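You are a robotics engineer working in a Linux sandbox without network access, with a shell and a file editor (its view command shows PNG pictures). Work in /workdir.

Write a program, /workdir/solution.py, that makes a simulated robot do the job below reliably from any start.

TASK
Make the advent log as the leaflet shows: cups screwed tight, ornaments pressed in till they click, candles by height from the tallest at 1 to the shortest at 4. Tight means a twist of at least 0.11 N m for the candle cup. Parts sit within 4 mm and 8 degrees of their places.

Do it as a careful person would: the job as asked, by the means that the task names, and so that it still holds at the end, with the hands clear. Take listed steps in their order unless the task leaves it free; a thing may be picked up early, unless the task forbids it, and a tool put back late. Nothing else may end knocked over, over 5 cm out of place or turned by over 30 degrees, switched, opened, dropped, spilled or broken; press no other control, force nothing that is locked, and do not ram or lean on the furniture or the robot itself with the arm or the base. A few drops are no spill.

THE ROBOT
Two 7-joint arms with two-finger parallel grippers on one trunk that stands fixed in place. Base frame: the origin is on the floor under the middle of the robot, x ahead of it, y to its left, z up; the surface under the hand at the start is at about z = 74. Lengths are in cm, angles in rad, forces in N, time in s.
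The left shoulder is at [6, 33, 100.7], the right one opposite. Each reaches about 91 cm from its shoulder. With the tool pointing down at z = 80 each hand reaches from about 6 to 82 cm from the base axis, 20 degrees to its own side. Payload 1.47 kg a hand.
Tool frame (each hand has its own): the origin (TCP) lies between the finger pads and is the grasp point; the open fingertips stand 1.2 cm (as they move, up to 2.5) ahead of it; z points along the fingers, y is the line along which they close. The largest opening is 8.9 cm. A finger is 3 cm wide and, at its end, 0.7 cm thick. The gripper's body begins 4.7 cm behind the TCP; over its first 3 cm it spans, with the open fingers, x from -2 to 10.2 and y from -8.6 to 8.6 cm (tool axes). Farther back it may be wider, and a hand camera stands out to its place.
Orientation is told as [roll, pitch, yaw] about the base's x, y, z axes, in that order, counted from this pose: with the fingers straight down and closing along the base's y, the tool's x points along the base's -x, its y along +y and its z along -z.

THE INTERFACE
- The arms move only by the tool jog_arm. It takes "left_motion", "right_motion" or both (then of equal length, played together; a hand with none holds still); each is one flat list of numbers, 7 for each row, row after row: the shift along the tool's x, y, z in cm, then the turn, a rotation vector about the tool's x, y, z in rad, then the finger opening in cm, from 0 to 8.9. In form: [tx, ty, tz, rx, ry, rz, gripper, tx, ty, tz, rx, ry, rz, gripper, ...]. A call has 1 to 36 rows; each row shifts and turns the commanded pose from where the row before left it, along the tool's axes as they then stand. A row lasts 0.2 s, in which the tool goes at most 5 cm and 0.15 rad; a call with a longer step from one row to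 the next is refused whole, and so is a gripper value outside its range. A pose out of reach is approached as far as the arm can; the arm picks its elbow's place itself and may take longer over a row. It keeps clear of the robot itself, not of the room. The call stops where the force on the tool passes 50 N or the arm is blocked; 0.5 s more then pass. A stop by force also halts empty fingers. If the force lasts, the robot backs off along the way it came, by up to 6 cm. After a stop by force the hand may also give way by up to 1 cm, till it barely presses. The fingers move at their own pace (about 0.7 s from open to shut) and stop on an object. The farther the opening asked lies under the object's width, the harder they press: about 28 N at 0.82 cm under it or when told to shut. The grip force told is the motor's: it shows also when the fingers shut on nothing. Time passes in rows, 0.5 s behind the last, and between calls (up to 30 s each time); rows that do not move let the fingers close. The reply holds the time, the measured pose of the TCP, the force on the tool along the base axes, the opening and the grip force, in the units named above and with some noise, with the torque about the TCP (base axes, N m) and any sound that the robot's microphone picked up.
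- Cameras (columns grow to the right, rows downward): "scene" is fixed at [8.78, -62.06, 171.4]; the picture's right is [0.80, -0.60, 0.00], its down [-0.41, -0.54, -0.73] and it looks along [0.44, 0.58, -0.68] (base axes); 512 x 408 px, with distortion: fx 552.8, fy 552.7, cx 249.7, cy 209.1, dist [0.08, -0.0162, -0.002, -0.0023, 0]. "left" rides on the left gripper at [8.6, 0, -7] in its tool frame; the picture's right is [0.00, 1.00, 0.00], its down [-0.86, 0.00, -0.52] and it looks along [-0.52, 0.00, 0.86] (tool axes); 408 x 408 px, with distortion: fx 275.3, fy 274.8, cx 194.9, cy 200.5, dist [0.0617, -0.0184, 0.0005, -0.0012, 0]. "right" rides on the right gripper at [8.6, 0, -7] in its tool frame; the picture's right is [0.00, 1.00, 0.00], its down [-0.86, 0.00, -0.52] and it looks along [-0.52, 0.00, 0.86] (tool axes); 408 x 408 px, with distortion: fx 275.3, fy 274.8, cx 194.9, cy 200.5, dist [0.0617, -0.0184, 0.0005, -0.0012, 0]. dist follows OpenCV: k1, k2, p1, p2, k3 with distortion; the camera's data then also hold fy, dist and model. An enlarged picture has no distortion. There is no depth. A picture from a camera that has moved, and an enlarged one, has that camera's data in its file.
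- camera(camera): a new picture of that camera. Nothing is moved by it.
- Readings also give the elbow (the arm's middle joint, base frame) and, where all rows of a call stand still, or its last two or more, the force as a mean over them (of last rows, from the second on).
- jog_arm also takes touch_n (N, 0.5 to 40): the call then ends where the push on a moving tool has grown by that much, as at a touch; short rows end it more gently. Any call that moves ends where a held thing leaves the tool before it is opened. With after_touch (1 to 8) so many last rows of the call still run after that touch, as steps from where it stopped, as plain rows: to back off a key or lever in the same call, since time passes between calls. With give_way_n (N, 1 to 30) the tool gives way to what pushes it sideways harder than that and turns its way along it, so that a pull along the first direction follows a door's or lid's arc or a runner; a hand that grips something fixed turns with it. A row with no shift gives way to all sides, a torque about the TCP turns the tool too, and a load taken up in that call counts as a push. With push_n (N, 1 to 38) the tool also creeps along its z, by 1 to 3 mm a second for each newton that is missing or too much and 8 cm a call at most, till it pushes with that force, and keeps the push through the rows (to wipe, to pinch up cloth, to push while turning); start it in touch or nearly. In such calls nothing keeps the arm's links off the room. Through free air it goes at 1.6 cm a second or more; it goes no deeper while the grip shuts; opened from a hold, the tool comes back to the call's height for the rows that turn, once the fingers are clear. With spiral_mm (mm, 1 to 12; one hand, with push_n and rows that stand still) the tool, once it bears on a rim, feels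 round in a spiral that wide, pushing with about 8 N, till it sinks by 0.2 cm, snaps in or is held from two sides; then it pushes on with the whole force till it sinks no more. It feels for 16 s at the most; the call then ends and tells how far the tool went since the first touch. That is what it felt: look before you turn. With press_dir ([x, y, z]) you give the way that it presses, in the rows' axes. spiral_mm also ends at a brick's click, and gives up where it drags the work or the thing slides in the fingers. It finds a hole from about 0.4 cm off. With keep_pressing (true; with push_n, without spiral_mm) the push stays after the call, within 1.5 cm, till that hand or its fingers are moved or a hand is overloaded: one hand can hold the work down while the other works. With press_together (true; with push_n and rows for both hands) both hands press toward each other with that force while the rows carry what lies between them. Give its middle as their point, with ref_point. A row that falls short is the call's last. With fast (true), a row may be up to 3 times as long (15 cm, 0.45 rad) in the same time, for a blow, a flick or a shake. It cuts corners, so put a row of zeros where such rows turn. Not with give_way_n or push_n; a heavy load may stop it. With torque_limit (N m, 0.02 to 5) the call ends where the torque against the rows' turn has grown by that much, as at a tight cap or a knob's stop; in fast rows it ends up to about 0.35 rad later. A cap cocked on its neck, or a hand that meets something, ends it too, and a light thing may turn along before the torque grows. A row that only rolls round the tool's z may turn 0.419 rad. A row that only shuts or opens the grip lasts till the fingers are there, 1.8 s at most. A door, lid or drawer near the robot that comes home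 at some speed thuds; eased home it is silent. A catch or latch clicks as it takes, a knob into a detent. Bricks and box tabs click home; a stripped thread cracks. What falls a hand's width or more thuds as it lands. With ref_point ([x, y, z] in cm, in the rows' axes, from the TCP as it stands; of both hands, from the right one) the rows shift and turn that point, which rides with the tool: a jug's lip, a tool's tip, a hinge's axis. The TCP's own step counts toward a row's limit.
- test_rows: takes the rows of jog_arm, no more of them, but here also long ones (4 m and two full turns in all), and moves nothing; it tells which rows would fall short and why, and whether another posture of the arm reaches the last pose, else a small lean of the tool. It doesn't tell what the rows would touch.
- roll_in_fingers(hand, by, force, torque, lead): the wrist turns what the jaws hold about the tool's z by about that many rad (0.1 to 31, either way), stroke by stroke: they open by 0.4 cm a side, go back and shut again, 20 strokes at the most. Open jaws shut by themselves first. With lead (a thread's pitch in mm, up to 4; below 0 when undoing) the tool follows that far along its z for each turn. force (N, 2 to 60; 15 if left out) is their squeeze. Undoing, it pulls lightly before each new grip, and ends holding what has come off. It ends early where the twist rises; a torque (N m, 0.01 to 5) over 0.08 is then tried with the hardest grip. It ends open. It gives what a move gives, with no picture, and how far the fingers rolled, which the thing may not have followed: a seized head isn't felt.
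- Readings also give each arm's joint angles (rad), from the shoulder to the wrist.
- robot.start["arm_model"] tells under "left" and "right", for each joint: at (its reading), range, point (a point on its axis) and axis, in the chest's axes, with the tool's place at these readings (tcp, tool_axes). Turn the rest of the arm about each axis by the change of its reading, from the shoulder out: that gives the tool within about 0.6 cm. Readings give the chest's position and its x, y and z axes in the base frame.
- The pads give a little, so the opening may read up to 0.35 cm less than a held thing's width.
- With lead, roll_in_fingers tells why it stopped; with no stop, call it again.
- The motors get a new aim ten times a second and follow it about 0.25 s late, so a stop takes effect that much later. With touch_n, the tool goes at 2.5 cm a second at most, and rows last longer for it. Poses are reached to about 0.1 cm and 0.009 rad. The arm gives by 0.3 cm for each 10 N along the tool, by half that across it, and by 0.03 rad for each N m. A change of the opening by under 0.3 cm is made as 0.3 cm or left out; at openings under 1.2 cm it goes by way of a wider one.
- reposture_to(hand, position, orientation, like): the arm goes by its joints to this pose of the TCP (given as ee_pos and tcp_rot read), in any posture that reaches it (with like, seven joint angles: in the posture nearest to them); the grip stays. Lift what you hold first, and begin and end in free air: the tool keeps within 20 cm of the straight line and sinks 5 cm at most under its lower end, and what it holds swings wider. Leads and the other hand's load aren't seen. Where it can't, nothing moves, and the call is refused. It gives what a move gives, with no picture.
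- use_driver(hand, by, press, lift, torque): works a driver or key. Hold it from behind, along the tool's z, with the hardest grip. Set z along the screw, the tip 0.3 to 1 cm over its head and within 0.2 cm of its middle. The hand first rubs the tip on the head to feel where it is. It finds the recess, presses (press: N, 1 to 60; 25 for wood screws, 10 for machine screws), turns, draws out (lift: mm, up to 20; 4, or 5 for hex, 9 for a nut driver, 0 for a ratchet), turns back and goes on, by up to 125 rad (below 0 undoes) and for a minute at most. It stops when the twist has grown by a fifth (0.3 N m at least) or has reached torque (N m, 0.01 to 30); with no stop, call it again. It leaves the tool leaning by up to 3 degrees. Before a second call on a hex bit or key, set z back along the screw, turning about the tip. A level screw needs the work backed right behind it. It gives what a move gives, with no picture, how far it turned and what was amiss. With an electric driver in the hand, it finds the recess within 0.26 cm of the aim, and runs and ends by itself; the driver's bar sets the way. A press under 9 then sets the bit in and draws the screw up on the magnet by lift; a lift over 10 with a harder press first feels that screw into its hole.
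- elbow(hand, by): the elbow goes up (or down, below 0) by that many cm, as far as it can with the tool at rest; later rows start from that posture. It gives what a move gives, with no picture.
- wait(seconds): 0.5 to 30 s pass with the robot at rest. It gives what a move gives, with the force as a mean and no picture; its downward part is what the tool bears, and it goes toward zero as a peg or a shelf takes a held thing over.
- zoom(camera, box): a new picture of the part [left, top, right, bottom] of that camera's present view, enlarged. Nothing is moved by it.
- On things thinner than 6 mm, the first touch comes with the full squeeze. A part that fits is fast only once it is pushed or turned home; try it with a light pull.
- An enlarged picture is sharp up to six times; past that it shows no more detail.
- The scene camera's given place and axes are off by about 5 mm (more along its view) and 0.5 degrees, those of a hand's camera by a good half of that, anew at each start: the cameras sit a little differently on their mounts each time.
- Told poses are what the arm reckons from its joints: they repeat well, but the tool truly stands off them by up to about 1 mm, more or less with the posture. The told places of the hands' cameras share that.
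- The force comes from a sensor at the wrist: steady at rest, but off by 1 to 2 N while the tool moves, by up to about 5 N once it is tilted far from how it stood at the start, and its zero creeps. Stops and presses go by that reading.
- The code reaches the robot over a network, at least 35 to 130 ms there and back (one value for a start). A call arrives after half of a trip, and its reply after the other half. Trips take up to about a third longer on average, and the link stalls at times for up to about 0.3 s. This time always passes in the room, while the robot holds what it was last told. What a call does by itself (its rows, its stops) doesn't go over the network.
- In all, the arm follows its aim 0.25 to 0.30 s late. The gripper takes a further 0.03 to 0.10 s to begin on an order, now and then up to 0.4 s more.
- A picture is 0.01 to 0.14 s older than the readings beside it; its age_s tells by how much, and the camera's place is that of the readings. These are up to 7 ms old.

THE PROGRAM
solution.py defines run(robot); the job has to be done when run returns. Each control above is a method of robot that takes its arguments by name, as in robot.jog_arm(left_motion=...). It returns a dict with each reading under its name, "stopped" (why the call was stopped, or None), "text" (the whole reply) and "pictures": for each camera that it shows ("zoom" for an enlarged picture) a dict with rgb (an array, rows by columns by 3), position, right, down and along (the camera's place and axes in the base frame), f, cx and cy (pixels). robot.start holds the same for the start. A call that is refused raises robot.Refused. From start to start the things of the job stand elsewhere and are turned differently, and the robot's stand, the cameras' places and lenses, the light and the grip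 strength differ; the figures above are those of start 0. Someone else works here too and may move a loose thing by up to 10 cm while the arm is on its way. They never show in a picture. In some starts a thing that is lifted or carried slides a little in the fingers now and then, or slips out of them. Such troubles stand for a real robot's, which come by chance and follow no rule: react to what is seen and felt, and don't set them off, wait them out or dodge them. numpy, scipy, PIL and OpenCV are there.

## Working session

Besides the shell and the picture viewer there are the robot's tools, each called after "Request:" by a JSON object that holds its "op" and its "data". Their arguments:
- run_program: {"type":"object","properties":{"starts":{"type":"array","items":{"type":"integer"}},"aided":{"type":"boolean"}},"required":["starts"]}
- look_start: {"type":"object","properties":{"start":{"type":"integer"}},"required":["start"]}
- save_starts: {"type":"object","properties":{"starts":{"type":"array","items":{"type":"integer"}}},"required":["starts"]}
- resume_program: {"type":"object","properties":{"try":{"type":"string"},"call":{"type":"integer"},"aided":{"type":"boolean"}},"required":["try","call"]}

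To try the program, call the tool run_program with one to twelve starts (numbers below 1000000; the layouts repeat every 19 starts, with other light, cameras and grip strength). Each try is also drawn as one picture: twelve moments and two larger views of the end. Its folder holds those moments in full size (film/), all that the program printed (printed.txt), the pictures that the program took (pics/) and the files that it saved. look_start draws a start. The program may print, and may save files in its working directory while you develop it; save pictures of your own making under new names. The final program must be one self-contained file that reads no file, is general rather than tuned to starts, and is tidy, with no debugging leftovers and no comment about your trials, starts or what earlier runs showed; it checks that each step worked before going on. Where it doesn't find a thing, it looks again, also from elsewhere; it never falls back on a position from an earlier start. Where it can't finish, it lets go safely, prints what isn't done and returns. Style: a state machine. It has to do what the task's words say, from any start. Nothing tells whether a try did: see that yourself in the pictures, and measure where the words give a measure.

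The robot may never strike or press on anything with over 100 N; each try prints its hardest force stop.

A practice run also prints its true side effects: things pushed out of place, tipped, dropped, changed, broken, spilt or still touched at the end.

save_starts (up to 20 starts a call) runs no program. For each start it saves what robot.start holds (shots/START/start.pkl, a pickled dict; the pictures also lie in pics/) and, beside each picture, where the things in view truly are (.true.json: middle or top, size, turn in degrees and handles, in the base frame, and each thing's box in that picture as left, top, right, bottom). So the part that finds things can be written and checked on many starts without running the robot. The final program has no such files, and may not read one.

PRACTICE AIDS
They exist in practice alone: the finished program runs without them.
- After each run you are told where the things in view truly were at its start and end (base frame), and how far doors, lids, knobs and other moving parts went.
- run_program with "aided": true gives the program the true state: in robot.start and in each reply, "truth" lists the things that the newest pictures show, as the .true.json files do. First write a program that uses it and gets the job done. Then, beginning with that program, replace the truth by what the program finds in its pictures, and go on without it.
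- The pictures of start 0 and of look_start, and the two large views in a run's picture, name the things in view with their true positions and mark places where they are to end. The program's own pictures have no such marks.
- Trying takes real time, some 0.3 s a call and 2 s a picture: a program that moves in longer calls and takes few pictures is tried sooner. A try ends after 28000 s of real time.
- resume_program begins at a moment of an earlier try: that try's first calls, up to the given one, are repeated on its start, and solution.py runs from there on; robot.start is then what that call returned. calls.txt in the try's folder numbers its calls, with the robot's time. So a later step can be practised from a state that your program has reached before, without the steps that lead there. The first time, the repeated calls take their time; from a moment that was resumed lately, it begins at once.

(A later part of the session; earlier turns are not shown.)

```bash
cd /workdir; sed -n 744,875p runs/021_start245/dbg.txt | cut -c1-200
```

```text
CHOOSE t=1120 cpu=58
  PLAN star [ 72. -21.  83.] 0 right -> SLOT [68.6  3.  77.9] lean 22 w 0.79 hold [0.52 0.   9.58] cost 1.8 = 1.4 0.2 0.2
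APPROACH t=1120 cpu=59
      #717 1125 rep l  [35.98, 32.95, 105.37] [  0. -24. -20.] F [-0.4, 0.2, 0.0] Tz 0.01 w 0.0 ('q', array([-0.16, -0.97,  0.02,  2.65,  0.24,  1.09,  2.58]))  
      #718 1126 jog r  [36.03, -32.95, 105.37] [  0. -24.  20.] F [0.3, 0.2, 0.1] Tz 0.0 w 2.26   
      #719 1129 rep r  [72.33, -24.16, 90.61] [  0. -22.  90.] F [0.5, 0.2, 0.4] Tz 0.02 w 2.26 ('q', array([0.  , 0.76, 0.01, 1.16, 0.4 , 1.25, 1.45]))  
  confirm d44 star moved [-0.02 -0.04  0.  ] c [ 72.27 -21.03  79.95] err [-0.03 -0.03  0.05] tilt 0.0 true 0 [5.88 6.17]
GRASP t=1129 cpu=60
      #721 1132 jog r {'touch_n': 6} [72.25, -21.48, 84.04] [  0. -22.  90.] F [0.4, 0.2, -0.1] Tz 0.02 w 2.26   
      #722 1133 jog r  [72.29, -21.48, 84.08] [  0. -22.  90.] F [0.6, 0.1, 0.4] Tz 0.02 w 0.82   
      #723 1135 jog r {'touch_n': 12} [72.28, -21.55, 86.51] [  0. -22.  90.] F [0.4, 0.1, 0.1] Tz 0.02 w 0.82   
CARRY t=1135 cpu=60
      #724 1137 rep r  [72.21, -21.47, 89.41] [  0. -22.  90.] F [0.8, 0.1, 0.1] Tz 0.04 w 0.82 ('q', array([0.04, 0.77, 0.01, 1.19, 0.4 , 1.2 , 1.48]))  
      #725 1138 rep r  [68.53, 2.55, 95.76] [ -0. -22.  92.] F [0.5, 0.3, 0.3] Tz 0.02 w 0.82 ('q', array([0.39, 0.85, 0.04, 0.89, 0.34, 1.27, 1.88]))  
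      #726 1139 rep r  [68.69, 2.52, 89.9] [ -0. -22.  92.] F [0.4, 0.1, 0.1] Tz 0.03 w 0.82 ('q', array([0.41, 0.87, 0.  , 1.03, 0.39, 1.13, 1.81]))  
ALIGN t=1139 cpu=60
      #729 1142 rep l  [68.7, 19.43, 93.86] [  0. -36. -90.] F [-1.0, 0.2, 0.2] Tz 0.12 w 0.0 ('q', array([0.01, 0.6 , 0.01, 1.39, 0.67, 1.22, 1.33]))  
      #730 1144 jog l  [68.68, 19.45, 93.87] [  0. -36. -90.] F [-0.7, 0.0, -0.1] Tz 0.1 w 8.89   
      #733 1147 rep l  [35.98, 32.92, 105.36] [  0. -24. -20.] F [-0.5, 0.0, 0.8] Tz 0.02 w 8.89 ('q', array([-0.16, -0.97,  0.02,  2.66,  0.24,  1.09,  2.58]))  
      #734 1153 rep l  [54.1, 2.92, 96.35] [ -0. -27.   0.] F [-0.5, 0.3, 0.0] Tz -0.01 w 8.89 ('q', array([ 0.53,  0.1 ,  0.09,  2.07, -0.47,  0.63, -2.18]))  
  log n 7 moved [0.05 0.   0.  ] 0.18
  inhand d45 star foot moved [-0.08  0.02 -0.09] axis [-0.25  0.13] yaw -0.8 c [68.63  2.98 85.67] err [ 0.03 -0.02 -0.03] tilt 0.3 true 0 [16.65 19.99]
      #737 1160 rep l  [36.05, 32.89, 105.38] [ -0. -24. -20.] F [-0.9, 0.1, -0.1] Tz 0.03 w 8.89 ('q', array([-0.16, -0.96,  0.02,  2.65,  0.24,  1.09,  2.57]))  
LOWER t=1160 cpu=61
      #738 1162 jog r  [68.79, 2.5, 88.69] [ -0. -22.  92.] F [0.4, 0.2, 0.0] Tz 0.03 w 0.82   
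      #739 1163 jog r  [68.79, 2.51, 88.69] [ -0. -22.  92.] F [0.4, 0.0, -0.1] Tz 0.03 w 0.82   
      #740 1165 jog r {'touch_n': 2.5} [68.75, 2.55, 87.94] [ -0. -22.  92.] F [0.5, 0.0, 0.1] Tz 0.03 w 0.82  stopped in row 8 (right): TOUCH 
      #741 1167 jog r  [68.73, 2.53, 87.77] [ -0. -22.  92.] F [0.3, 0.0, 0.2] Tz 0.02 w 0.82   
      #742 1168 jog r  [68.73, 2.57, 87.67] [ -0. -22.  92.] F [0.6, 0.1, 0.1] Tz 0.03 w 0.82   
      #743 1168 jog r  [68.76, 2.58, 87.53] [  0. -22.  92.] F [0.3, -0.1, 0.4] Tz 0.04 w 0.82   
RELEASE t=1168 cpu=61
      #744 1169 jog r  [68.75, 2.57, 87.52] [  0. -22.  92.] F [0.5, -0.1, 0.4] Tz 0.03 w 2.22   
      #745 1172 jog r  [68.92, -0.05, 94.0] [  0. -22.  92.] F [0.7, 0.1, 0.3] Tz 0.04 w 2.22   
  confirm d46 star moved [ 0.01  0.   -0.  ] c [68.7   3.01 82.94] err [ 0.    0.01 -0.06] tilt 0.0 true 0 [5.74 6.09]
CHOOSE t=1172 cpu=61
PRESS t=1172 cpu=61
      #747 1173 rep l  [36.06, 32.88, 105.38] [ -0. -24. -20.] F [-0.7, -0.2, -0.2] Tz 0.04 w 8.89 ('q', array([-0.16, -0.96,  0.02,  2.65,  0.24,  1.09,  2.57]))  
      #748 1174 jog r  [68.92, -0.03, 93.99] [  0. -22.  92.] F [0.6, 0.0, 0.1] Tz 0.04 w 0.0   
      #749 1176 rep r  [67.29, 3.08, 94.35] [ -0.  13. 176.] F [0.4, -0.1, 0.4] Tz 0.01 w 0.0 ('q', array([ 0.56,  0.77,  0.03,  1.06, -0.17,  1.14,  0.7 ]))  
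  confirm d47 star moved [-0.06  0.03 -0.  ] c [68.65  3.04 82.94] err [-0.05  0.04 -0.06] tilt 0.0 true 0 [7.6  7.87]
      #751 1178 jog r  [68.13, 3.11, 91.42] [  0.  13. 176.] F [0.4, 0.0, 0.2] Tz 0.01 w 0.0   
      #752 1181 jog r {'touch_n': 3} [68.18, 3.12, 90.83] [  0.  13. 176.] F [0.5, -0.1, 0.8] Tz 0.01 w 0.0  stopped in row 8 (right): TOUCH 
      #753 1181 jog r  [68.23, 3.0, 90.77] [  0.  13. 176.] F [0.2, 0.0, 3.6] Tz 0.01 w 0.0   
      #754 1182 jog r  [68.08, 3.05, 90.27] [  0.  13. 176.] F [0.2, 0.9, 0.2] Tz 0.0 w 0.0   
      #755 1183 jog r  [68.19, 3.08, 90.21] [  0.  13. 176.] F [0.2, 1.2, 1.4] Tz 0.0 w 0.0   
      #756 1184 jog r  [68.28, 3.1, 90.14] [  0.  13. 176.] F [-0.1, 1.8, 4.9] Tz 0.04 w 0.0   
      #757 1185 jog r  [68.22, 3.07, 90.13] [ -0.  13. 176.] F [0.3, 2.8, 7.6] Tz 0.05 w 0.0   
      #758 1186 jog r  [68.17, 3.06, 90.12] [ -0.  14. 176.] F [0.3, 3.1, 8.8] Tz 0.06 w 0.0   
      #759 1187 jog r  [68.21, 3.06, 90.12] [ -0.  14. 176.] F [-0.3, 2.8, 11.8] Tz 0.03 w 0.0   
      #760 1188 jog r  [68.16, 3.08, 90.12] [ -0.  14. 176.] F [-0.1, 3.5, 13.8] Tz 0.05 w 0.0   
      #761 1188 jog r  [68.17, 3.07, 90.12] [ -1.  14. 176.] F [0.0, 4.6, 16.4] Tz 0.06 w 0.0   
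      #762 1189 jog r  [68.2, 3.07, 90.12] [ -1.  14. 176.] F [-0.5, 4.9, 18.0] Tz 0.05 w 0.0   
      #763 1190 jog r  [68.25, 3.07, 90.1] [ -1.  14. 176.] F [-0.6, 5.1, 20.9] Tz 0.04 w 0.0   
      #764 1191 jog r  [68.13, 3.06, 90.1] [ -1.  15. 176.] F [-0.3, 6.4, 23.1] Tz 0.08 w 0.0   
      #765 1192 jog r  [68.15, 3.06, 90.1] [ -1.  15. 176.] F [-0.8, 6.7, 25.9] Tz 0.08 w 0.0   
      #766 1192 jog r  [68.18, 3.06, 90.1] [ -1.  15. 176.] F [-0.8, 7.7, 27.5] Tz 0.09 w 0.0   
      #767 1193 jog r  [68.24, 3.06, 90.11] [ -1.  15. 176.] F [-0.7, 7.9, 30.1] Tz 0.1 w 0.0   
      #768 1194 jog r  [68.15, 3.02, 90.1] [ -1.  15. 176.] F [-0.3, 9.3, 31.7] Tz 0.15 w 0.0   
      #769 1195 jog r  [68.15, 3.04, 90.1] [ -1.  15. 176.] F [0.2, 2.4, 2.1] Tz 0.03 w 0.0  stopped in row 1 (right): the arm was blocked (hand on something outside) 
      #770 1196 jog r  [68.2, 2.94, 90.66] [ -0.  13. 175.] F [0.5, 0.1, 0.5] Tz 0.01 w 0.0   
      #771 1197 jog r  [68.18, 2.98, 90.71] [ -0.  13. 175.] F [0.5, 0.0, 0.3] Tz 0.01 w 0.0   
      #772 1199 jog r  [67.38, 3.09, 94.35] [ -0.  13. 175.] F [0.4, -0.3, -0.1] Tz 0.01 w 0.0   
  !! press Trouble('the star did not click')
RECOVER t=1199 cpu=62
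SURVEY t=1199 cpu=62
      #773 1202 rep r  [35.99, -32.89, 105.38] [  0. -24.  20.] F [0.2, -0.4, 0.1] Tz 0.04 w 0.0 ('q', array([-0.16, -0.96,  0.03,  2.65,  0.24,  1.09,  2.58]))  
      #774 1204 rep l  [55.03, 23.76, 103.56] [ -0.   3. -30.] F [-0.5, -0.1, -0.1] Tz 0.03 w 8.89 ('q', array([ 0.15,  0.11,  0.04,  1.7 , -0.02,  1.39,  2.82]))  
      #780 1208 rep l  [67.73, 23.99, 103.07] [   0.   12. -115.] F [-0.3, -0.2, 0.0] Tz 0.01 w 8.89 ('q', array([ 0.22,  0.5 , -0.01,  1.21, -0.19,  1.4 ,  1.38]))  
      #786 1210 rep l  [69.26, 17.28, 99.41] [ -0.  13. 170.] F [-0.7, -0.2, 0.2] Tz 0.04 w 8.89 ('q', array([ 0.25,  0.44,  0.  ,  1.45, -0.02,  1.03,  0.08]))  
      #792 1215 rep l  [35.98, 32.91, 105.42] [  0. -24. -20.] F [-0.7, -0.1, -0.1] Tz 0.04 w 8.89 ('q', array([-0.16, -0.97,  0.03,  2.65,  0.24,  1.09,  2.58]))  
      #793 1218 rep r  [55.05, -23.75, 103.62] [ 0.  3. 30.] F [0.3, -0.2, 0.0] Tz -0.01 w 0.0 ('q', array([ 0.14,  0.11,  0.06,  1.7 , -0.02,  1.38,  2.82]))  
      #794 1219 jog r  [55.03, -23.75, 103.64] [ 0.  3. 30.] F [0.3, -0.3, 0.4] Tz 0.0 w 8.89   
      #800 1222 rep r  [67.78, -23.92, 103.07] [ -0.  11. 115.] F [-0.2, -0.4, 0.1] Tz 0.0 w 8.89 ('q', array([ 0.2 ,  0.5 ,  0.02,  1.21, -0.2 ,  1.4 ,  1.39]))  
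      #806 1225 rep r  [69.26, -17.17, 99.47] [  -0.   13. -170.] F [0.3, -0.5, 0.1] Tz 0.02 w 8.89 ('q', array([ 0.23,  0.44,  0.02,  1.45, -0.03,  1.02,  0.09]))  
      #812 1227 rep l  [36.05, 32.9, 105.44] [  0. -24. -20.] F [-0.6, -0.2, 0.6] Tz 0.04 w 8.89 ('q', array([-0.16, -0.96,  0.03,  2.65,  0.24,  1.09,  2.58]))  
      #813 1230 rep r  [63.45, -5.27, 100.89] [-0. -9. 55.] F [0.3, -0.2, 0.2] Tz 0.0 w 8.89 ('q', array([ 0.45,  0.46, -0.03,  1.33,  0.09,  1.21,  2.57]))  
      #815 1232 rep r  [66.12, -5.07, 102.58] [ -0.   3. 125.] F [0.3, -0.4, 0.2] Tz 0.0 w 8.89 ('q', array([ 0.44,  0.79,  0.03,  0.72, -0.07,  1.61,  1.42]))  
      #817 1236 rep r  [35.99, -32.95, 105.48] [  0. -24.  20.] F [0.4, -0.2, 0.3] Tz 0.02 w 8.89 ('q', array([-0.17, -0.96,  0.03,  2.65,  0.24,  1.1 ,  2.57]))  
      #818 1239 rep l  [63.54, 10.78, 100.89] [  0.  -9. -55.] F [-0.5, -0.2, 0.1] Tz 0.04 w 8.89 ('q', array([ 0.34,  0.39, -0.  ,  1.45,  0.1 ,  1.18,  2.48]))  
      #820 1242 rep l  [67.83, 9.36, 102.49] [   0.    3. -125.] F [-0.4, -0.4, 0.0] Tz 0.02 w 8.89 ('q', array([ 0.36,  0.78,  0.05,  0.75, -0.09,  1.6 ,  1.36]))  
  log n 18 moved [-0.01 -0.03  0.  ] -0.13
  confirm d48 star moved [ 0.    0.04 -0.  ] c [68.69  3.02 82.94] err [-0.01 -0.08 -0.06] tilt 0.0 true 0 [29.25 32.69]
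  log [68.68  2.98 78.5 ] 1.6 boards 2 leaflet [83.35  0.7  74.  ] parts 13 [(array([-0.15, -0.14,  0.22]), array([-0.19, -0.06,  0.22])), (array([-0.14,  0.13,  0.11]), array([-0.08,  0.18,  0.08]))]
    cup [73.24  7.82 79.9 ] 0
    cup [73.51 -1.58 79.9 ] 0
    cup [64.11 -1.85 79.9 ] 0
    cup [63.84  7.55 79.9 ] 0
    cone [76.45  3.29 80.4 ] 0
    cone [60.92  2.76 80.4 ] 0
    toadstool [68.6  10.75 81.1 ] 0
    toadstool [68.93 -4.84 81.1 ] 0
    star [68.69  2.98 85.83] 0
    shortest candle [66.99 27.32 76.9 ] 0
    tall candle [73.77 21.66 79.4 ] 0
    tallest candle [73.49 27.64 80.65] 0
    short candle [73.21 33.62 78.15] 0
CHOOSE t=1242 cpu=66
PRESS t=1242 cpu=66
      #822 1246 rep r  [36.02, -32.93, 105.39] [  0. -24.  20.] F [0.3, -0.3, -0.1] Tz 0.02 w 8.89 ('q', array([-0.17, -0.96,  0.03,  2.65,  0.24,  1.1 ,  2.57]))  
      #823 1248 jog l  [67.83, 9.36, 102.49] [   0.    3. -125.] F [-0.9, -0.2, 0.2] Tz 0.01 w 0.0   
      #824 1250 rep l  [68.22, 3.04, 94.54] [  0.   4. 166.] F [-0.3, -0.2, 0.0] Tz 0.03 w 0.0 ('q', array([ 0.45,  0.81,  0.01,  0.94, -0.02,  1.33,  0.21]))  
  confirm d49 star moved [ 0.01  0.04 -0.  ] c [68.7   3.02 82.94] err [ 0.   -0.08 -0.06] tilt 0.0 true 0 [8.32 8.67]
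      #826 1251 jog l  [68.55, 3.06, 91.42] [  0.   4. 166.] F [-0.5, -0.6, 0.5] Tz 0.03 w 0.0   
      #827 1253 jog l {'touch_n': 3} [68.55, 2.98, 90.85] [  0.   4. 166.] F [-0.5, -0.6, 0.8] Tz 0.03 w 0.0  stopped in row 8 (left): TOUCH 
      #828 1254 jog l  [68.51, 3.02, 90.81] [  0.   4. 166.] F [-0.3, -0.8, 4.0] Tz 0.03 w 0.0   
      #829 1255 jog l  [68.6, 2.98, 90.79] [  0.   4. 166.] F [-1.0, -0.6, 6.2] Tz 0.04 w 0.0   
      #830 1256 jog l  [68.5, 3.0, 90.71] [  0.   4. 166.] F [-0.3, -1.0, 7.5] Tz 0.04 w 0.0   ['heard: snap']
      #831 1257 jog l  [68.41, 3.09, 90.77] [ -0.   4. 166.] F [-0.7, -0.4, 0.1] Tz 0.03 w 0.0   
      #832 1257 jog l  [68.43, 3.07, 90.81] [ -0.   4. 166.] F [-0.4, -0.2, 0.2] Tz 0.03 w 0.0   
      #833 1260 jog l  [68.17, 3.17, 94.57] [ -0.   4. 166.] F [-0.8, 0.0, -0.1] Tz 0.03 w 0.0   
CHOOSE t=1260 cpu=67
  PLAN shortest candle [67. 27. 77.] 0 left -> SLOT [63.8  7.5 79.7] lean 0 w 1.97 hold [0.   0.   4.48] cost 1.5 = 0.9 0.0 0.6
APPROACH t=1260 cpu=68
      #834 1262 rep r  [36.02, -32.93, 105.39] [  0. -24.  20.] F [0.3, -0.3, 0.2] Tz 0.02 w 8.89 ('q', array([-0.17, -0.96,  0.03,  2.65,  0.24,  1.1 ,  2.57]))  
      #835 1263 jog l  [68.18, 3.16, 94.65] [ -0.   4. 166.] F [-0.6, -0.1, -0.1] Tz 0.03 w 3.47   
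      #836 1265 rep l  [66.97, 27.36, 85.93] [  0.   0. 121.] F [-1.0, -0.2, -0.2] Tz 0.03 w 3.47 ('q', array([ 0.07,  0.58,  0.02,  1.55, -0.01,  1.01, -0.93]))  
  confirm d50 shortest candle moved [-0.02  0.11  0.  ] c [66.98 27.43 76.9 ] err [-0.02  0.03  0.  ] tilt 0.0 true 0 [5.52 5.55]
GRASP t=1265 cpu=68
      #838 1269 jog l {'touch_n': 6} [66.88, 27.47, 78.89] [  0.   0. 121.] F [-0.3, -0.1, 0.0] Tz 0.03 w 3.47   
      #839 1270 jog l  [66.86, 27.46, 78.87] [  0.   0. 121.] F [-0.1, -0.1, 0.1] Tz 0.03 w 1.95   
      #840 1272 jog l {'touch_n': 12} [66.93, 27.45, 82.11] [  0.   0. 121.] F [-0.2, -0.1, -0.4] Tz 0.03 w 1.95   
CARRY t=1272 cpu=68
      #841 1273 rep l  [66.91, 27.45, 85.17] [  0.   0. 121.] F [-0.9, -0.3, -0.7] Tz 0.02 w 1.95 ('q', array([ 0.07,  0.59,  0.03,  1.56, -0.02,  0.99, -0.92]))  
      #842 1274 rep l  [63.88, 7.6, 87.41] [ -0.   0. 107.] F [-0.7, 0.0, -0.1] Tz 0.01 w 1.95 ('q', array([ 0.4 ,  0.64,  0.02,  1.42, -0.02,  1.08, -0.85]))  
ALIGN t=1274 cpu=68
      #845 1277 rep r  [64.01, -8.9, 95.05] [  0. -36.  90.] F [0.4, -0.4, -0.2] Tz 0.02 w 8.89 ('q', array([0.19, 0.46, 0.02, 1.59, 0.7 , 1.07, 1.44]))  
      #848 1280 rep r  [36.0, -32.95, 105.42] [  0. -24.  20.] F [0.0, -0.3, 0.3] Tz 0.03 w 8.89 ('q', array([-0.12, -0.97, -0.  ,  2.66,  0.21,  1.09,  2.6 ]))  
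      #849 1286 rep r  [48.02, 3.29, 95.08] [  0. -36.  15.] F [0.2, -0.3, 0.3] Tz 0.04 w 8.89 ('q', array([ 0.68,  0.04,  0.06,  2.25, -0.79,  0.39, -2.  ]))  
  log n 5 moved [-0.01  0.07  0.  ] 0.48
  inhand d51 shortest candle foot moved [-0.1  -0.08  0.06] axis [-0.56 -0.29] yaw 0.1 c [63.88  7.46 85.5 ] err [-0.02  0.06  0.  ] tilt 0.6 true 0 [15.02 18.07]
      #852 1292 rep r  [36.04, -32.88, 105.41] [ -0. -24.  20.] F [0.3, -0.3, 0.1] Tz 0.02 w 8.89 ('q', array([-0.16, -0.96,  0.03,  2.65,  0.24,  1.09,  2.58]))  
LOWER t=1292 cpu=69
```

```bash
cd /workdir; cat src/c_view.py src/e_find.py
```

```text
# ---------------------------------------------------------------- pictures

@dataclass(eq=False)
class Camera:
    """What is learnt about one camera: its colour cast and how it sits on its mount."""
    white: np.ndarray = None
    mount: Pose = field(default_factory=lambda: flat(0, 0, 0))

    def balance(self, pictures):
        """Takes the table, the greyest large surface, as white."""
        pixels = np.vstack([rgb[::4, ::4].reshape(-1, 3) for rgb in pictures]).astype(np.float32)
        grey = (np.ptp(pixels, axis=1) < 0.3 * pixels.max(1)) & (pixels.min(1) > 70)
        table = np.median(pixels[grey], 0)
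        self.white = table / table.mean()


def colour_maps(rgb, white, blur):
    """How much each pixel looks like each material, from 0 to 1."""
    r, g, b = cv2.split(cv2.GaussianBlur(rgb.astype(np.float32), (0, 0), blur) / white)
    yellow, orange = (g - b) / (r + 8), (r - g) / (r + 8)
    glint = ramp(yellow - 1.6 * orange, -0.02, 0.04) * ramp(yellow, 0.13, 0.19) * ramp(r, 25, 45)
    brass = np.maximum(ramp(yellow, 0.29, 0.37), glint)
    red = ramp(orange, 0.38, 0.52) * ramp(yellow, 0.25, 0.15)
    brown = ramp(r - 150 * orange, 110, 85) * ramp(orange, 0.1, 0.18) * ramp(orange - yellow, 0.015, 0.06) * (1 - red)
    wood = ramp(yellow, 0.11, 0.17) * ramp(r, 60, 90) * (1 - brass) * (1 - brown)
    pale = ramp(r - b, 6, 16) * ramp(yellow, 0.17, 0.11) * ramp(r, 95, 125) * ramp(orange, 0.2, 0.12)
    black = ramp(r, 65, 45) * ramp(orange, 0.17, 0.09)
    stem = ramp(yellow, 0.045, 0.075) * ramp(yellow, 0.2, 0.17) * ramp(orange, 0.2, 0.16) * ramp(r, 45, 65)
    tan = ramp(yellow, 0.14, 0.2) * ramp(r, 35, 50) * (1 - brass)
    return {'brass': brass, 'red': red, 'brown': brown, 'wood': wood, 'pale': pale, 'black': black, 'stem': stem,
            'tan': tan}


class View:
    """An undistorted picture, with the place it was taken from."""

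    def __init__(self, picture, camera, robot_balls):
        u, _, vt = np.linalg.svd(np.array([picture['right'], picture['down'], picture['along']]).T)
        self.told = Pose(np.array(picture['position'], float), u @ vt)
        self.camera = camera
        self.rgb = np.ascontiguousarray(picture['rgb'])
        self.size = np.array(self.rgb.shape[1::-1])
        self.f, self.centre = picture['f'], np.array([picture['cx'], picture['cy']])
        self.robot_balls = robot_balls
        self.evidence = {}

    @property
    def pose(self):
        return self.told @ self.camera.mount

    def project(self, points, pose=None):
        pose = pose or self.pose
        local = (points - pose.p) @ pose.R
        return local[..., :2] / np.maximum(local[..., 2:], 0.5) * self.f + self.centre

    def scale(self, point):
        """Pixels for each cm at that point."""
        pose = self.pose
        return self.f / max((point - pose.p) @ pose.axis, 0.5)

    def shows(self, point, margin=0.0):
        uv, rim = self.project(point), margin * self.scale(point)
        return (point - self.pose.p) @ self.pose.axis > 3 and np.all((uv > -rim) & (uv < self.size + rim))

    def sample(self, image, uv, outside):
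        """The image at a table of pixels."""
        return cv2.remap(image, np.clip(uv, -9, 9999).astype(np.float32), None, cv2.INTER_LINEAR, borderValue=outside)

    def on_plane(self, image, plane, half, step):
        """The image as it lies in the x-y plane of a pose, rows along y and columns along x."""
        pose = self.pose
        half = np.round(np.broadcast_to(half, 2) / step).astype(int)
        corner = plane([-half[0] * step, -half[1] * step, 0])
        lens = np.array([[self.f, 0, self.centre[0]], [0, self.f, self.centre[1]], [0, 0, 1]])
        matrix = lens @ pose.R.T @ np.c_[plane.R[:, :2] * step, corner - pose.p]
        out = cv2.warpPerspective(image, matrix, tuple(2 * half + 1), flags=cv2.INTER_LINEAR | cv2.WARP_INVERSE_MAP)
        x, y = np.arange(2 * half[0] + 1), np.arange(2 * half[1] + 1)[:, None]
        out[matrix[2, 0] * x + matrix[2, 1] * y + matrix[2, 2] < 1] = 0
        return out

    def paint(self, mask, corners, value=1, grow=0):
        hull = cv2.convexHull(np.clip(self.project(corners), -5000, 5000).astype(np.float32))
        hull = np.round(hull * 16).astype(np.int32)
        cv2.fillConvexPoly(mask, hull, value, shift=4)
        if grow:
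            cv2.polylines(mask, [hull], True, value, 2 * grow, shift=4)

    def blank(self):
        return np.zeros(self.rgb.shape[:2], np.uint8)

    def robot_mask(self, within=np.inf):
        """Where the robot may be in the picture, as far as it is within that distance."""
        mask, pose = self.blank(), self.pose
        for ball in self.robot_balls:
            if ball[3] + 1 < (ball[:3] - pose.p) @ pose.axis < within:
                centre = self.project(ball[:3], pose)
                radius = (ball[3] + 0.3) * self.scale(ball[:3]) / (unit(ball[:3] - pose.p) @ pose.axis)
                if np.abs(centre).max() < 20000:
                    cv2.circle(mask, (int(centre[0]), int(centre[1])), int(radius), 1, -1)
        return mask

    def colours(self, blur=0.8):
        return colour_maps(self.rgb, self.camera.white, blur)


# ---------------------------------------------------------------- finding the parts

COLOURS = ('brass', 'red', 'brown', 'pale', 'peg')
VOXEL = 0.5


def read_colours(view, scene, point=None, held=False):
    """Stores for each colour where the view shows it (228), shows none of it (28) or cannot tell (128).

    In a view of the part at one point the other parts are known, so their colours count as ground."""
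    def closed(image, cm):
        size = int(cm * scale / 2) * 2 + 3
        return cv2.morphologyEx(image, cv2.MORPH_CLOSE, cv2.getStructuringElement(cv2.MORPH_ELLIPSE, (size, size)))

    pose, known = view.pose, point is not None
    if point is None:
        point = pose.p + pose.axis * (pose.p[2] - TABLE) / max(-pose.axis[2], 0.5)
    scale = view.scale(point)
    maps, clear = view.colours(max(0.8, 0.035 * scale)), 1 - view.robot_mask(view.f / scale - 4 if held else np.inf)
    dark_sides, log_face, view.log_mask = view.blank(), view.blank(), view.blank()
    for board in scene.board_solids:
        view.paint(dark_sides, board.pose(grid(*[(-h, h) for h in board.half + 0.1])))
        view.paint(dark_sides, board.pose(grid(*[(-h, h) for h in board.half[:2] - 0.25], [board.half[2]])), 0)
    view.paint(view.log_mask, log_corners(scene.log))
    view.paint(log_face, scene.log(lathe((0, LOG_RADIUS - 0.9))))
    dark_sides = (dark_sides | view.log_mask) > log_face
    brass, red, brown = maps['brass'], closed(maps['red'], 0.5), closed(maps['brown'] * ~dark_sides, 0.5)
    ground, brown = np.clip(1 - brass - red - brown, 0, 1) * clear, brown * clear
    bright = ground * np.clip(1 - maps['black'] - np.where(dark_sides, closed(maps['brown'], 0.5), maps['brown']), 0, 1)
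    light = cv2.GaussianBlur(view.rgb[..., 0].astype(np.float32), (0, 0), 1.0)
    peg = maps['tan'] * np.maximum(ramp(light / (closed(light, 0.9) + 1), 0.85, 0.7), closed(1 - maps['tan'], 0.9))
    stem = 2 * maps['stem'] - 1 if known else 2 * maps['pale'] + maps['wood'] - 1
    if held:
        ground = np.clip(1 - brass - red, 0, 1) * clear
    layers = (brass - ground - known * red, red - ground - known * brass,
              brown - bright * (1 - maps['pale']) - known * np.maximum(brass, red),
              (ground if held else bright) * stem, (ground if held else bright) * (2 * peg - 1))
    view.evidence = {colour: (100 * np.clip(layer, -1, 1) + 128.5).astype(np.uint8)
                     for colour, layer in zip(COLOURS, layers)}
    return view


def visible_pieces(kind, pose, scene):
    """The part's pieces in the room, less what is sunk in a hole; scene is None for a part in the air."""
    sunk = scene.floor_under(pose.p, 0.3) - pose.p[2] if scene and pose.axis[2] > 0.95 else 0.0
    sunk = sunk if sunk < 1.6 else 0.0
    return [(colour, pose(np.maximum(corners, [-9, -9, sunk]))) for colour, corners in kind.pieces
            if corners[:, 2].max() > sunk + 0.3]


def outline(view, pieces):
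    """For each piece: its colour, and points of the part's outline with their outward normals in the picture."""
    hulls, spacing, eye = [], max(0.25 * view.scale(pieces[0][1][0]), 3), view.pose
    for colour, corners in pieces:
        uv = view.project(corners, eye)
        order = cv2.convexHull(uv.astype(np.float32), returnPoints=False)[:, 0]
        order = np.append(order, order[0])
        edges = np.diff(uv[order], axis=0)
        hulls.append((colour, corners[order], uv[order], unit(edges[:, ::-1] * [1, -1]), np.hypot(*edges.T) + 1e-9))
    for k, (colour, corners, uv, normals, lengths) in enumerate(hulls):
        ends = np.cumsum(lengths)
        along = np.arange(spacing / 2, ends[-1], spacing)
        edge = np.searchsorted(ends, along)
        back = ((ends[edge] - along) / lengths[edge])[:, None]
        pixels = uv[edge] * back + uv[edge + 1] * (1 - back)
        free = np.ones(len(edge), bool)
        for _, _, other, walls, _ in hulls[:k] + hulls[k + 1:]:
            free &= (pixels @ walls.T - np.sum(other[:-1] * walls, 1)).max(1, initial=-1) > 0.1
        if free.any():
            yield colour, (corners[edge] * back + corners[edge + 1] * (1 - back))[free], normals[edge[free]]


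def hidden_by(platforms, points, eye):
    """Which points lie behind the top of a board or of the log."""
    hidden = np.zeros(len(points), bool)
    for solid in platforms:
        below = solid.pose.p[2] + solid.half[-1] - points[:, 2]
        if below.max() > 0.01:
            crossing = points + (eye - points) * (below / (eye[2] - points[:, 2]))[:, None]
            hidden |= (below > 0.01) & (solid.distance(crossing) < 0.15)
    return hidden


def edge_misses(view, pieces, reach, platforms):
    """Outline points, the direction in space in which each is measured, its miss in cm and its weight."""
    eye, scale = view.pose, view.scale(pieces[0][1][0])
    step = max(reach * scale / 8, 0.6)
    steps = np.arange(-11, 12) * step
    edges = list(outline(view, pieces))
    if not edges:
        return np.zeros((0, 8))
    profiles = np.vstack([view.sample(view.evidence[colour], view.project(points, eye)[:, None]
                                      + steps[:, None] * normals[:, None], 128) for colour, points, normals in edges])
    points, normals = (np.vstack([edge[k] for edge in edges]) for k in (1, 2))
    sums = np.cumsum(profiles - 128.0, 1) / 300
    inside, outside = sums[:, 3:-3] - sums[:, :-6], sums[:, 6:] - sums[:, 3:-3]
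    contrast, each = inside - outside, np.arange(len(points))
    best = np.argmax(contrast[:, 1:-1] - 0.03 * abs(np.arange(-7, 8)), 1) + 1
    a, b, c = (contrast[each, best + k] for k in (-1, 0, 1))
    miss = (best - 7.5 + np.clip((c - a) / (2 * np.maximum(2 * b - a - c, 0.05)), -1, 1)) * step
    weight = np.clip(np.minimum(inside[each, best], -outside[each, best]), 0, 1) * ~hidden_by(platforms, points, eye.p)
    ways = np.c_[normals, -np.sum(normals * (view.project(points, eye) - view.centre), 1) / view.f] @ eye.R.T
    return np.c_[points, ways, miss * ((points - eye.p) @ eye.axis) / view.f, weight / (0.03 + 1 / scale) ** 2]


FREE, UPRIGHT = np.array([20, 20, 20, 40, 40, 40.0]), np.array([20, 20, 1e9, 1e9, 1e9, 40])
REACHES = (0.7, 0.7, 0.5, 0.4, 0.3, 0.2, 0.2)


def fit_part(kind, pose, views, scene, stiffness=FREE, reaches=REACHES, trust=0.0):
    """Moves the pose till the part's outline lies on the colour edges of all views; trust holds it back."""
    platforms, first = scene.platforms if scene else [], pose
    for reach in reaches:
        pieces = visible_pieces(kind, pose, scene)
        rows = np.vstack([edge_misses(view, pieces, reach, platforms) for view in views])
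        middle, corners = pose(UP * kind.body), np.vstack([corners for _, corners in pieces])
        lowest = corners[corners[:, 2].argmin()]
        if scene and abs(gap := scene.floor_under(middle) + 0.03 - lowest[2]) < 0.7:
            rows = np.vstack([rows, [*lowest, *UP, gap, 4000]])
        miss = rows[:, 6]
        J = np.c_[rows[:, 3:6], np.cross(rows[:, :3] - middle, rows[:, 3:6])]
        x, pull = np.zeros(6), trust * np.r_[first(UP * kind.body) - middle, rotvec_of(first.R @ pose.R.T)]
        for softness in (1.0, 0.4, 0.25):
            weight = rows[:, 7] / (1 + ((miss - J @ x) / (softness * reach)) ** 2)
            x = np.linalg.solve(J.T @ (J * weight[:, None]) + np.diag(stiffness + trust), J.T @ (weight * miss) + pull)
        pose = pose.turned(x[3:], middle).shifted(x[:3])
    return pose


def support(views, kind, pose, scene):
    """Over all views, in cm2: the part's area that shows its colours less what shows none; the area that tells."""
    middle, pieces = pose(UP * kind.body), visible_pieces(kind, pose, scene)
    total = np.zeros(2)
    for view in views:
        labels, eye = view.blank(), view.pose
        for colour, corners in pieces if (eye.p - middle) @ pose.axis > 0 else pieces[::-1]:
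            view.paint(labels, corners, COLOURS.index(colour) + 1)
        x, y, w, h = cv2.boundingRect(labels)
        window = np.s_[y:y + h, x:x + w]
        for colour, share in ((kind.colour, 1.0), ('pale', 0.4 if scene else 0.8), ('peg', 0.0 if scene else 0.8)):
            seen = (view.evidence[colour][window] - 128.0) * (labels[window] == COLOURS.index(colour) + 1) / 100
            if middle[2] < LOG_TOP:
                seen = np.maximum(seen, view.log_mask[window] - 1.0)
            total += np.array([seen.sum(), np.abs(seen).sum()]) * share / view.scale(middle) ** 2
    return total


def convincing(seen, area=1.5, share=0.55):
    agrees, tells = seen
    return agrees > max(share * tells, area)


def plausibility(kind, pose, scene):
    """1 for a part that rests on something, less for one that floats or is sunk into something."""
    corners = np.vstack([corners for _, corners in visible_pieces(kind, pose, scene)])
    gap = min(corners[:, 2].min() - TABLE, *(solid.distance(corners).min() for solid in scene.platforms))
    return 1 / (1 + max(abs(gap) - 0.35, 0))


def fit_lying(kind, pose, views, scene):
    """Fits a part in any pose; gives its support, weighed by how plausible the pose is, and the pose."""
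    pose = fit_part(kind, pose, views, scene)
    return support(views, kind, pose, scene) * [plausibility(kind, pose, scene), 1], pose


def fit_standing(kind, pose, views, scene):
    """The same for each way in which the part could stand upright there, on something or in a hole."""
    middle = pose(UP * kind.body)
    floors = {scene.floor_under(middle, margin) for margin in (-0.5, 1.0)}
    depths = {'cup': [0], 'candle': [0, CUP_FLOOR]}.get(kind.family, [PEG_LENGTH, kind.loose])
    for floor, depth in itertools.product(floors, depths):
        foot = floor + depth if kind in CANDLES and floor == LOG_TOP else floor - depth
        if foot >= TABLE and abs(foot + kind.body - middle[2]) < 1.8:
            fitted = fit_part(kind, flat(*middle[:2], foot, yaw_of(pose)), views, scene, UPRIGHT)
            yield support(views, kind, fitted, scene) * [1.08 if depth else 1.04, 1], fitted


def fit_held(kind, pose, views, tool):
    """Fits a part in the fingers, where it may have turned between the pads or slid; gives its support and pose."""
    def fitted(guess, reaches, trust):
        fit = fit_part(kind, guess, views, None, reaches=reaches, trust=trust)
        return support(views, kind, fit, None), fit

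    def merit(fit):
        return fit[0][0] * (1 - 0.15 * angle_between(fit[1].axis, pose.axis))

    pivot = pose(UP * np.clip(pose.inverse()(tool(UP * 1.5))[2], 0, kind.length - 1))
    guesses = [pose.turned(tool.R @ (roll, swing, 0), pivot) for roll, swing in grid(span(0.4, 0.4), span(0.6, 0.3))]
    guesses += [pose.shifted(-UP * slide) for slide in (0.7, -0.7, 1.4)]
    rough = sorted((fitted(guess, (1.0, 0.7, 0.7, 0.5), 50) for guess in guesses), key=merit)
    moved = max((fitted(fit, REACHES, 50) for _, fit in rough[-3:]), key=merit)
    unmoved = fitted(pose, REACHES, np.repeat([500, 3000], 3))
    return moved if merit(moved) > 1.05 * merit(unmoved) else unmoved


def resting_turns(kind):
    """Ways in which the part may stand, lie or lean."""
    degrees = {'cup': (40, 86, 135, 180), 'cone': (45, 78, 105, 140), 'toadstool': (35, 70, 99, 127, 157, 180),
               'star': (55, 78, 93), 'candle': (75, 90)}[kind.family]
    spins = np.radians((0, 45, 90, 135)) if kind is STAR else (0,)
    count = 24 if kind.family in ('star', 'candle') else 12
    headings = np.linspace(0, 2 * np.pi, count, endpoint=False)
    turns = [leaning(0, heading) for heading in (headings[:count // 2] if kind is STAR else [0])]
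    turns += [leaning(math.radians(tilt), heading, spin) for tilt in degrees for spin in spins
              for heading in (headings if tilt < 180 else [0])]
    return np.array(turns)


def inner_points(kind):
    """Points that fill the part's coloured body, from its middle."""
    points = grid(span(2.5, VOXEL), span(2.5, VOXEL), np.arange(VOXEL / 2, kind.length, VOXEL))
    inside = np.min([solid.distance(points) for solid in kind.solids], 0) < -0.15
    lowest = min(corners[:, 2].min() for colour, corners in kind.pieces if colour == kind.colour)
    return points[inside & (points[:, 2] > lowest)] - UP * kind.body


class Votes:
    """For each small cube over the table, how well the views agree that it has a part's colour."""

    def __init__(self, views, scene):
        self.origin = np.append(WORK_AREA[0], TABLE + VOXEL / 2)
        heights = self.origin[2] + np.arange(36) * VOXEL
        agree = tell = 0
        for view in views:
            high = np.dstack([view.evidence[colour] for colour in COLOURS[:3]]).astype(np.int16) - 128
            low = np.where(view.log_mask[..., None], np.maximum(high, 0), high)
            seen = np.array([view.on_plane(low if z < LOG_TOP else high, *area_plane(z), VOXEL) for z in heights])
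            agree, tell = agree + seen, tell + np.abs(seen)
        self.volume = ((3 * agree - tell) / (2 * tell + np.float32(200))).transpose(3, 2, 1, 0)
        lumps = uniform_filter(np.maximum(self.volume, 0), (0, 3, 3, 3))
        self.seeds = np.argwhere(lumps > 0.25)
        self.strengths = lumps[tuple(self.seeds.T)]
        self.places = self.origin + self.seeds[:, 1:] * VOXEL
        for solid in scene.platforms + scene.leaflet_solids:
            self.clear(solid, 0.0)

    def clear(self, solid, margin):
        gone = solid.distance(self.places) < margin
        self.strengths[gone] = 0
        self.volume[tuple(self.seeds[gone].T)] = 0

    def best(self, colours):
        """The colour and place of the strongest lump of these colours, and its strength."""
        strengths = self.strengths * np.isin(self.seeds[:, 0], [COLOURS.index(colour) for colour in colours])
        if not strengths.any():
            return None, None, 0
        k = strengths.argmax()
        return COLOURS[self.seeds[k, 0]], self.places[k], strengths[k]

    def climb(self, kind, seed):
        """The poses near the seed in which the part takes in most votes."""
        volume, turns = self.volume[COLOURS.index(kind.colour)], resting_turns(kind)
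        filling = inner_points(kind)
        shapes = filling[::len(filling) // 70 | 1] @ turns.transpose(0, 2, 1) / VOXEL
        middles = np.tile((seed - self.origin) / VOXEL, (len(turns), 1))
        for _ in range(14):
            moves = np.concatenate([np.tile(np.vstack([[0, 0, 0], np.eye(3), -np.eye(3)]), (len(turns), 1, 1)),
                                    turns[:, None, :, 2] * [[2], [-2]]], 1)
            index = np.round((middles[:, None] + moves)[:, :, None] + shapes[:, None]).astype(int)
            inside = np.clip(index, 0, np.array(volume.shape) - 1)
            votes = np.where(index[..., 2] < 0, -0.5, volume[inside[..., 0], inside[..., 1], inside[..., 2]]).sum(2)
            if not votes.argmax(1).any():
                break
            middles += moves[np.arange(len(turns)), votes.argmax(1)]
        return [Pose(self.origin + middles[k] * VOXEL - turns[k][:, 2] * kind.body, turns[k])
                for k in np.argsort(-votes.max(1))[:5 if kind is STAR else 1]]


def best_pose(kind, guesses, views, scene):
    """Fits the part from each guess, then from the other resting turns that look best; (support, pose)."""
    def best():
        return max(fits, key=lambda fit: fit[0][0])

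    def merit(pose):
        return -support(views, kind, pose, scene)[0] * plausibility(kind, pose, scene)

    fits = [fit_lying(kind, pose, views, scene) for pose in guesses]
    if kind.family not in ('star', 'candle'):
        middle = best()[1](UP * kind.body)
        others = sorted((Pose(middle - R[:, 2] * kind.body, R) for R in resting_turns(kind)), key=merit)
        others = sorted((fit_part(kind, pose, views, scene, FREE, (1.0, 0.7)) for pose in others[:10]), key=merit)
        fits += [fit_lying(kind, pose, views, scene) for pose in others[:2]]
    pose = best()[1]
    if kind is CUP or (kind.family in ('cone', 'candle') and abs(pose.axis[2]) < 0.8):
        fits.append(fit_lying(kind, pose.turned(pose.R[:, 0] * np.pi, pose(UP * kind.body)), views, scene))
    fits += fit_standing(kind, pose, views, scene)
    return best()


def silhouette(view, part):
    mask = view.blank()
    for _, corners in part.kind.pieces:
        view.paint(mask, part.pose(corners), grow=1)
    return mask > 0


def explain_away(part, view, in_front=None):
    """Takes a part's own pixels out of a view, so that they count for no other, nor against one that it hides.

    A part that is known to be in front of it keeps its pixels."""
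    mask = silhouette(view, part) & ~silhouette(view, in_front) if in_front else silhouette(view, part)
    for colour, image in view.evidence.items():
        image[mask & np.where(image < 128, not in_front, colour in (part.kind.colour, 'brown'))] = 128


def may_hide(other, part, eye):
    points = part.pose(np.outer(np.linspace(0, part.kind.length, 5), UP))
    lines = points + unit(eye - points) * np.arange(0, 25, 0.7)[:, None, None]
    return min(solid.distance(lines).min() for solid in other.solids) < 1.4


def find_parts(views, scene, wanted, known=()):
    """Looks for the wanted kinds of parts, besides the known parts, in views from several places."""
    for view in views:
        read_colours(view, scene)
        for part in known:
            explain_away(part, view)
    votes, wanted, found = Votes(views, scene), list(wanted), []
    for solid in [solid for part in known for solid in part.solids]:
        votes.clear(solid, 0.5)
    for _ in range(80):
        colour, seed, strength = votes.best({kind.colour for kind in wanted})
        if strength < 0.25:
            break
        near = [view for view in views if view.shows(seed, 1.0)]
        if sum(view.sample(view.evidence[colour], view.project(seed)[None, None], 128) > 160 for view in near) >= 2:
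            kinds = [kind for kind in dict.fromkeys(wanted) if kind.colour == colour]
            fits = [(*best_pose(kind, votes.climb(kind, seed), near, scene), kind) for kind in kinds]
            seen, pose, kind = max(fits, key=lambda fit: fit[0][0])
            if convincing(seen, 7.0):
                found.append(Part(kind, pose))
                wanted.remove(kind)
                for view in views:
                    explain_away(found[-1], view)
                for solid in found[-1].solids:
                    votes.clear(solid, 0.7)
        votes.clear(rod(-1, 1, 1).moved(flat(*seed)), 0.0)
    return found
```

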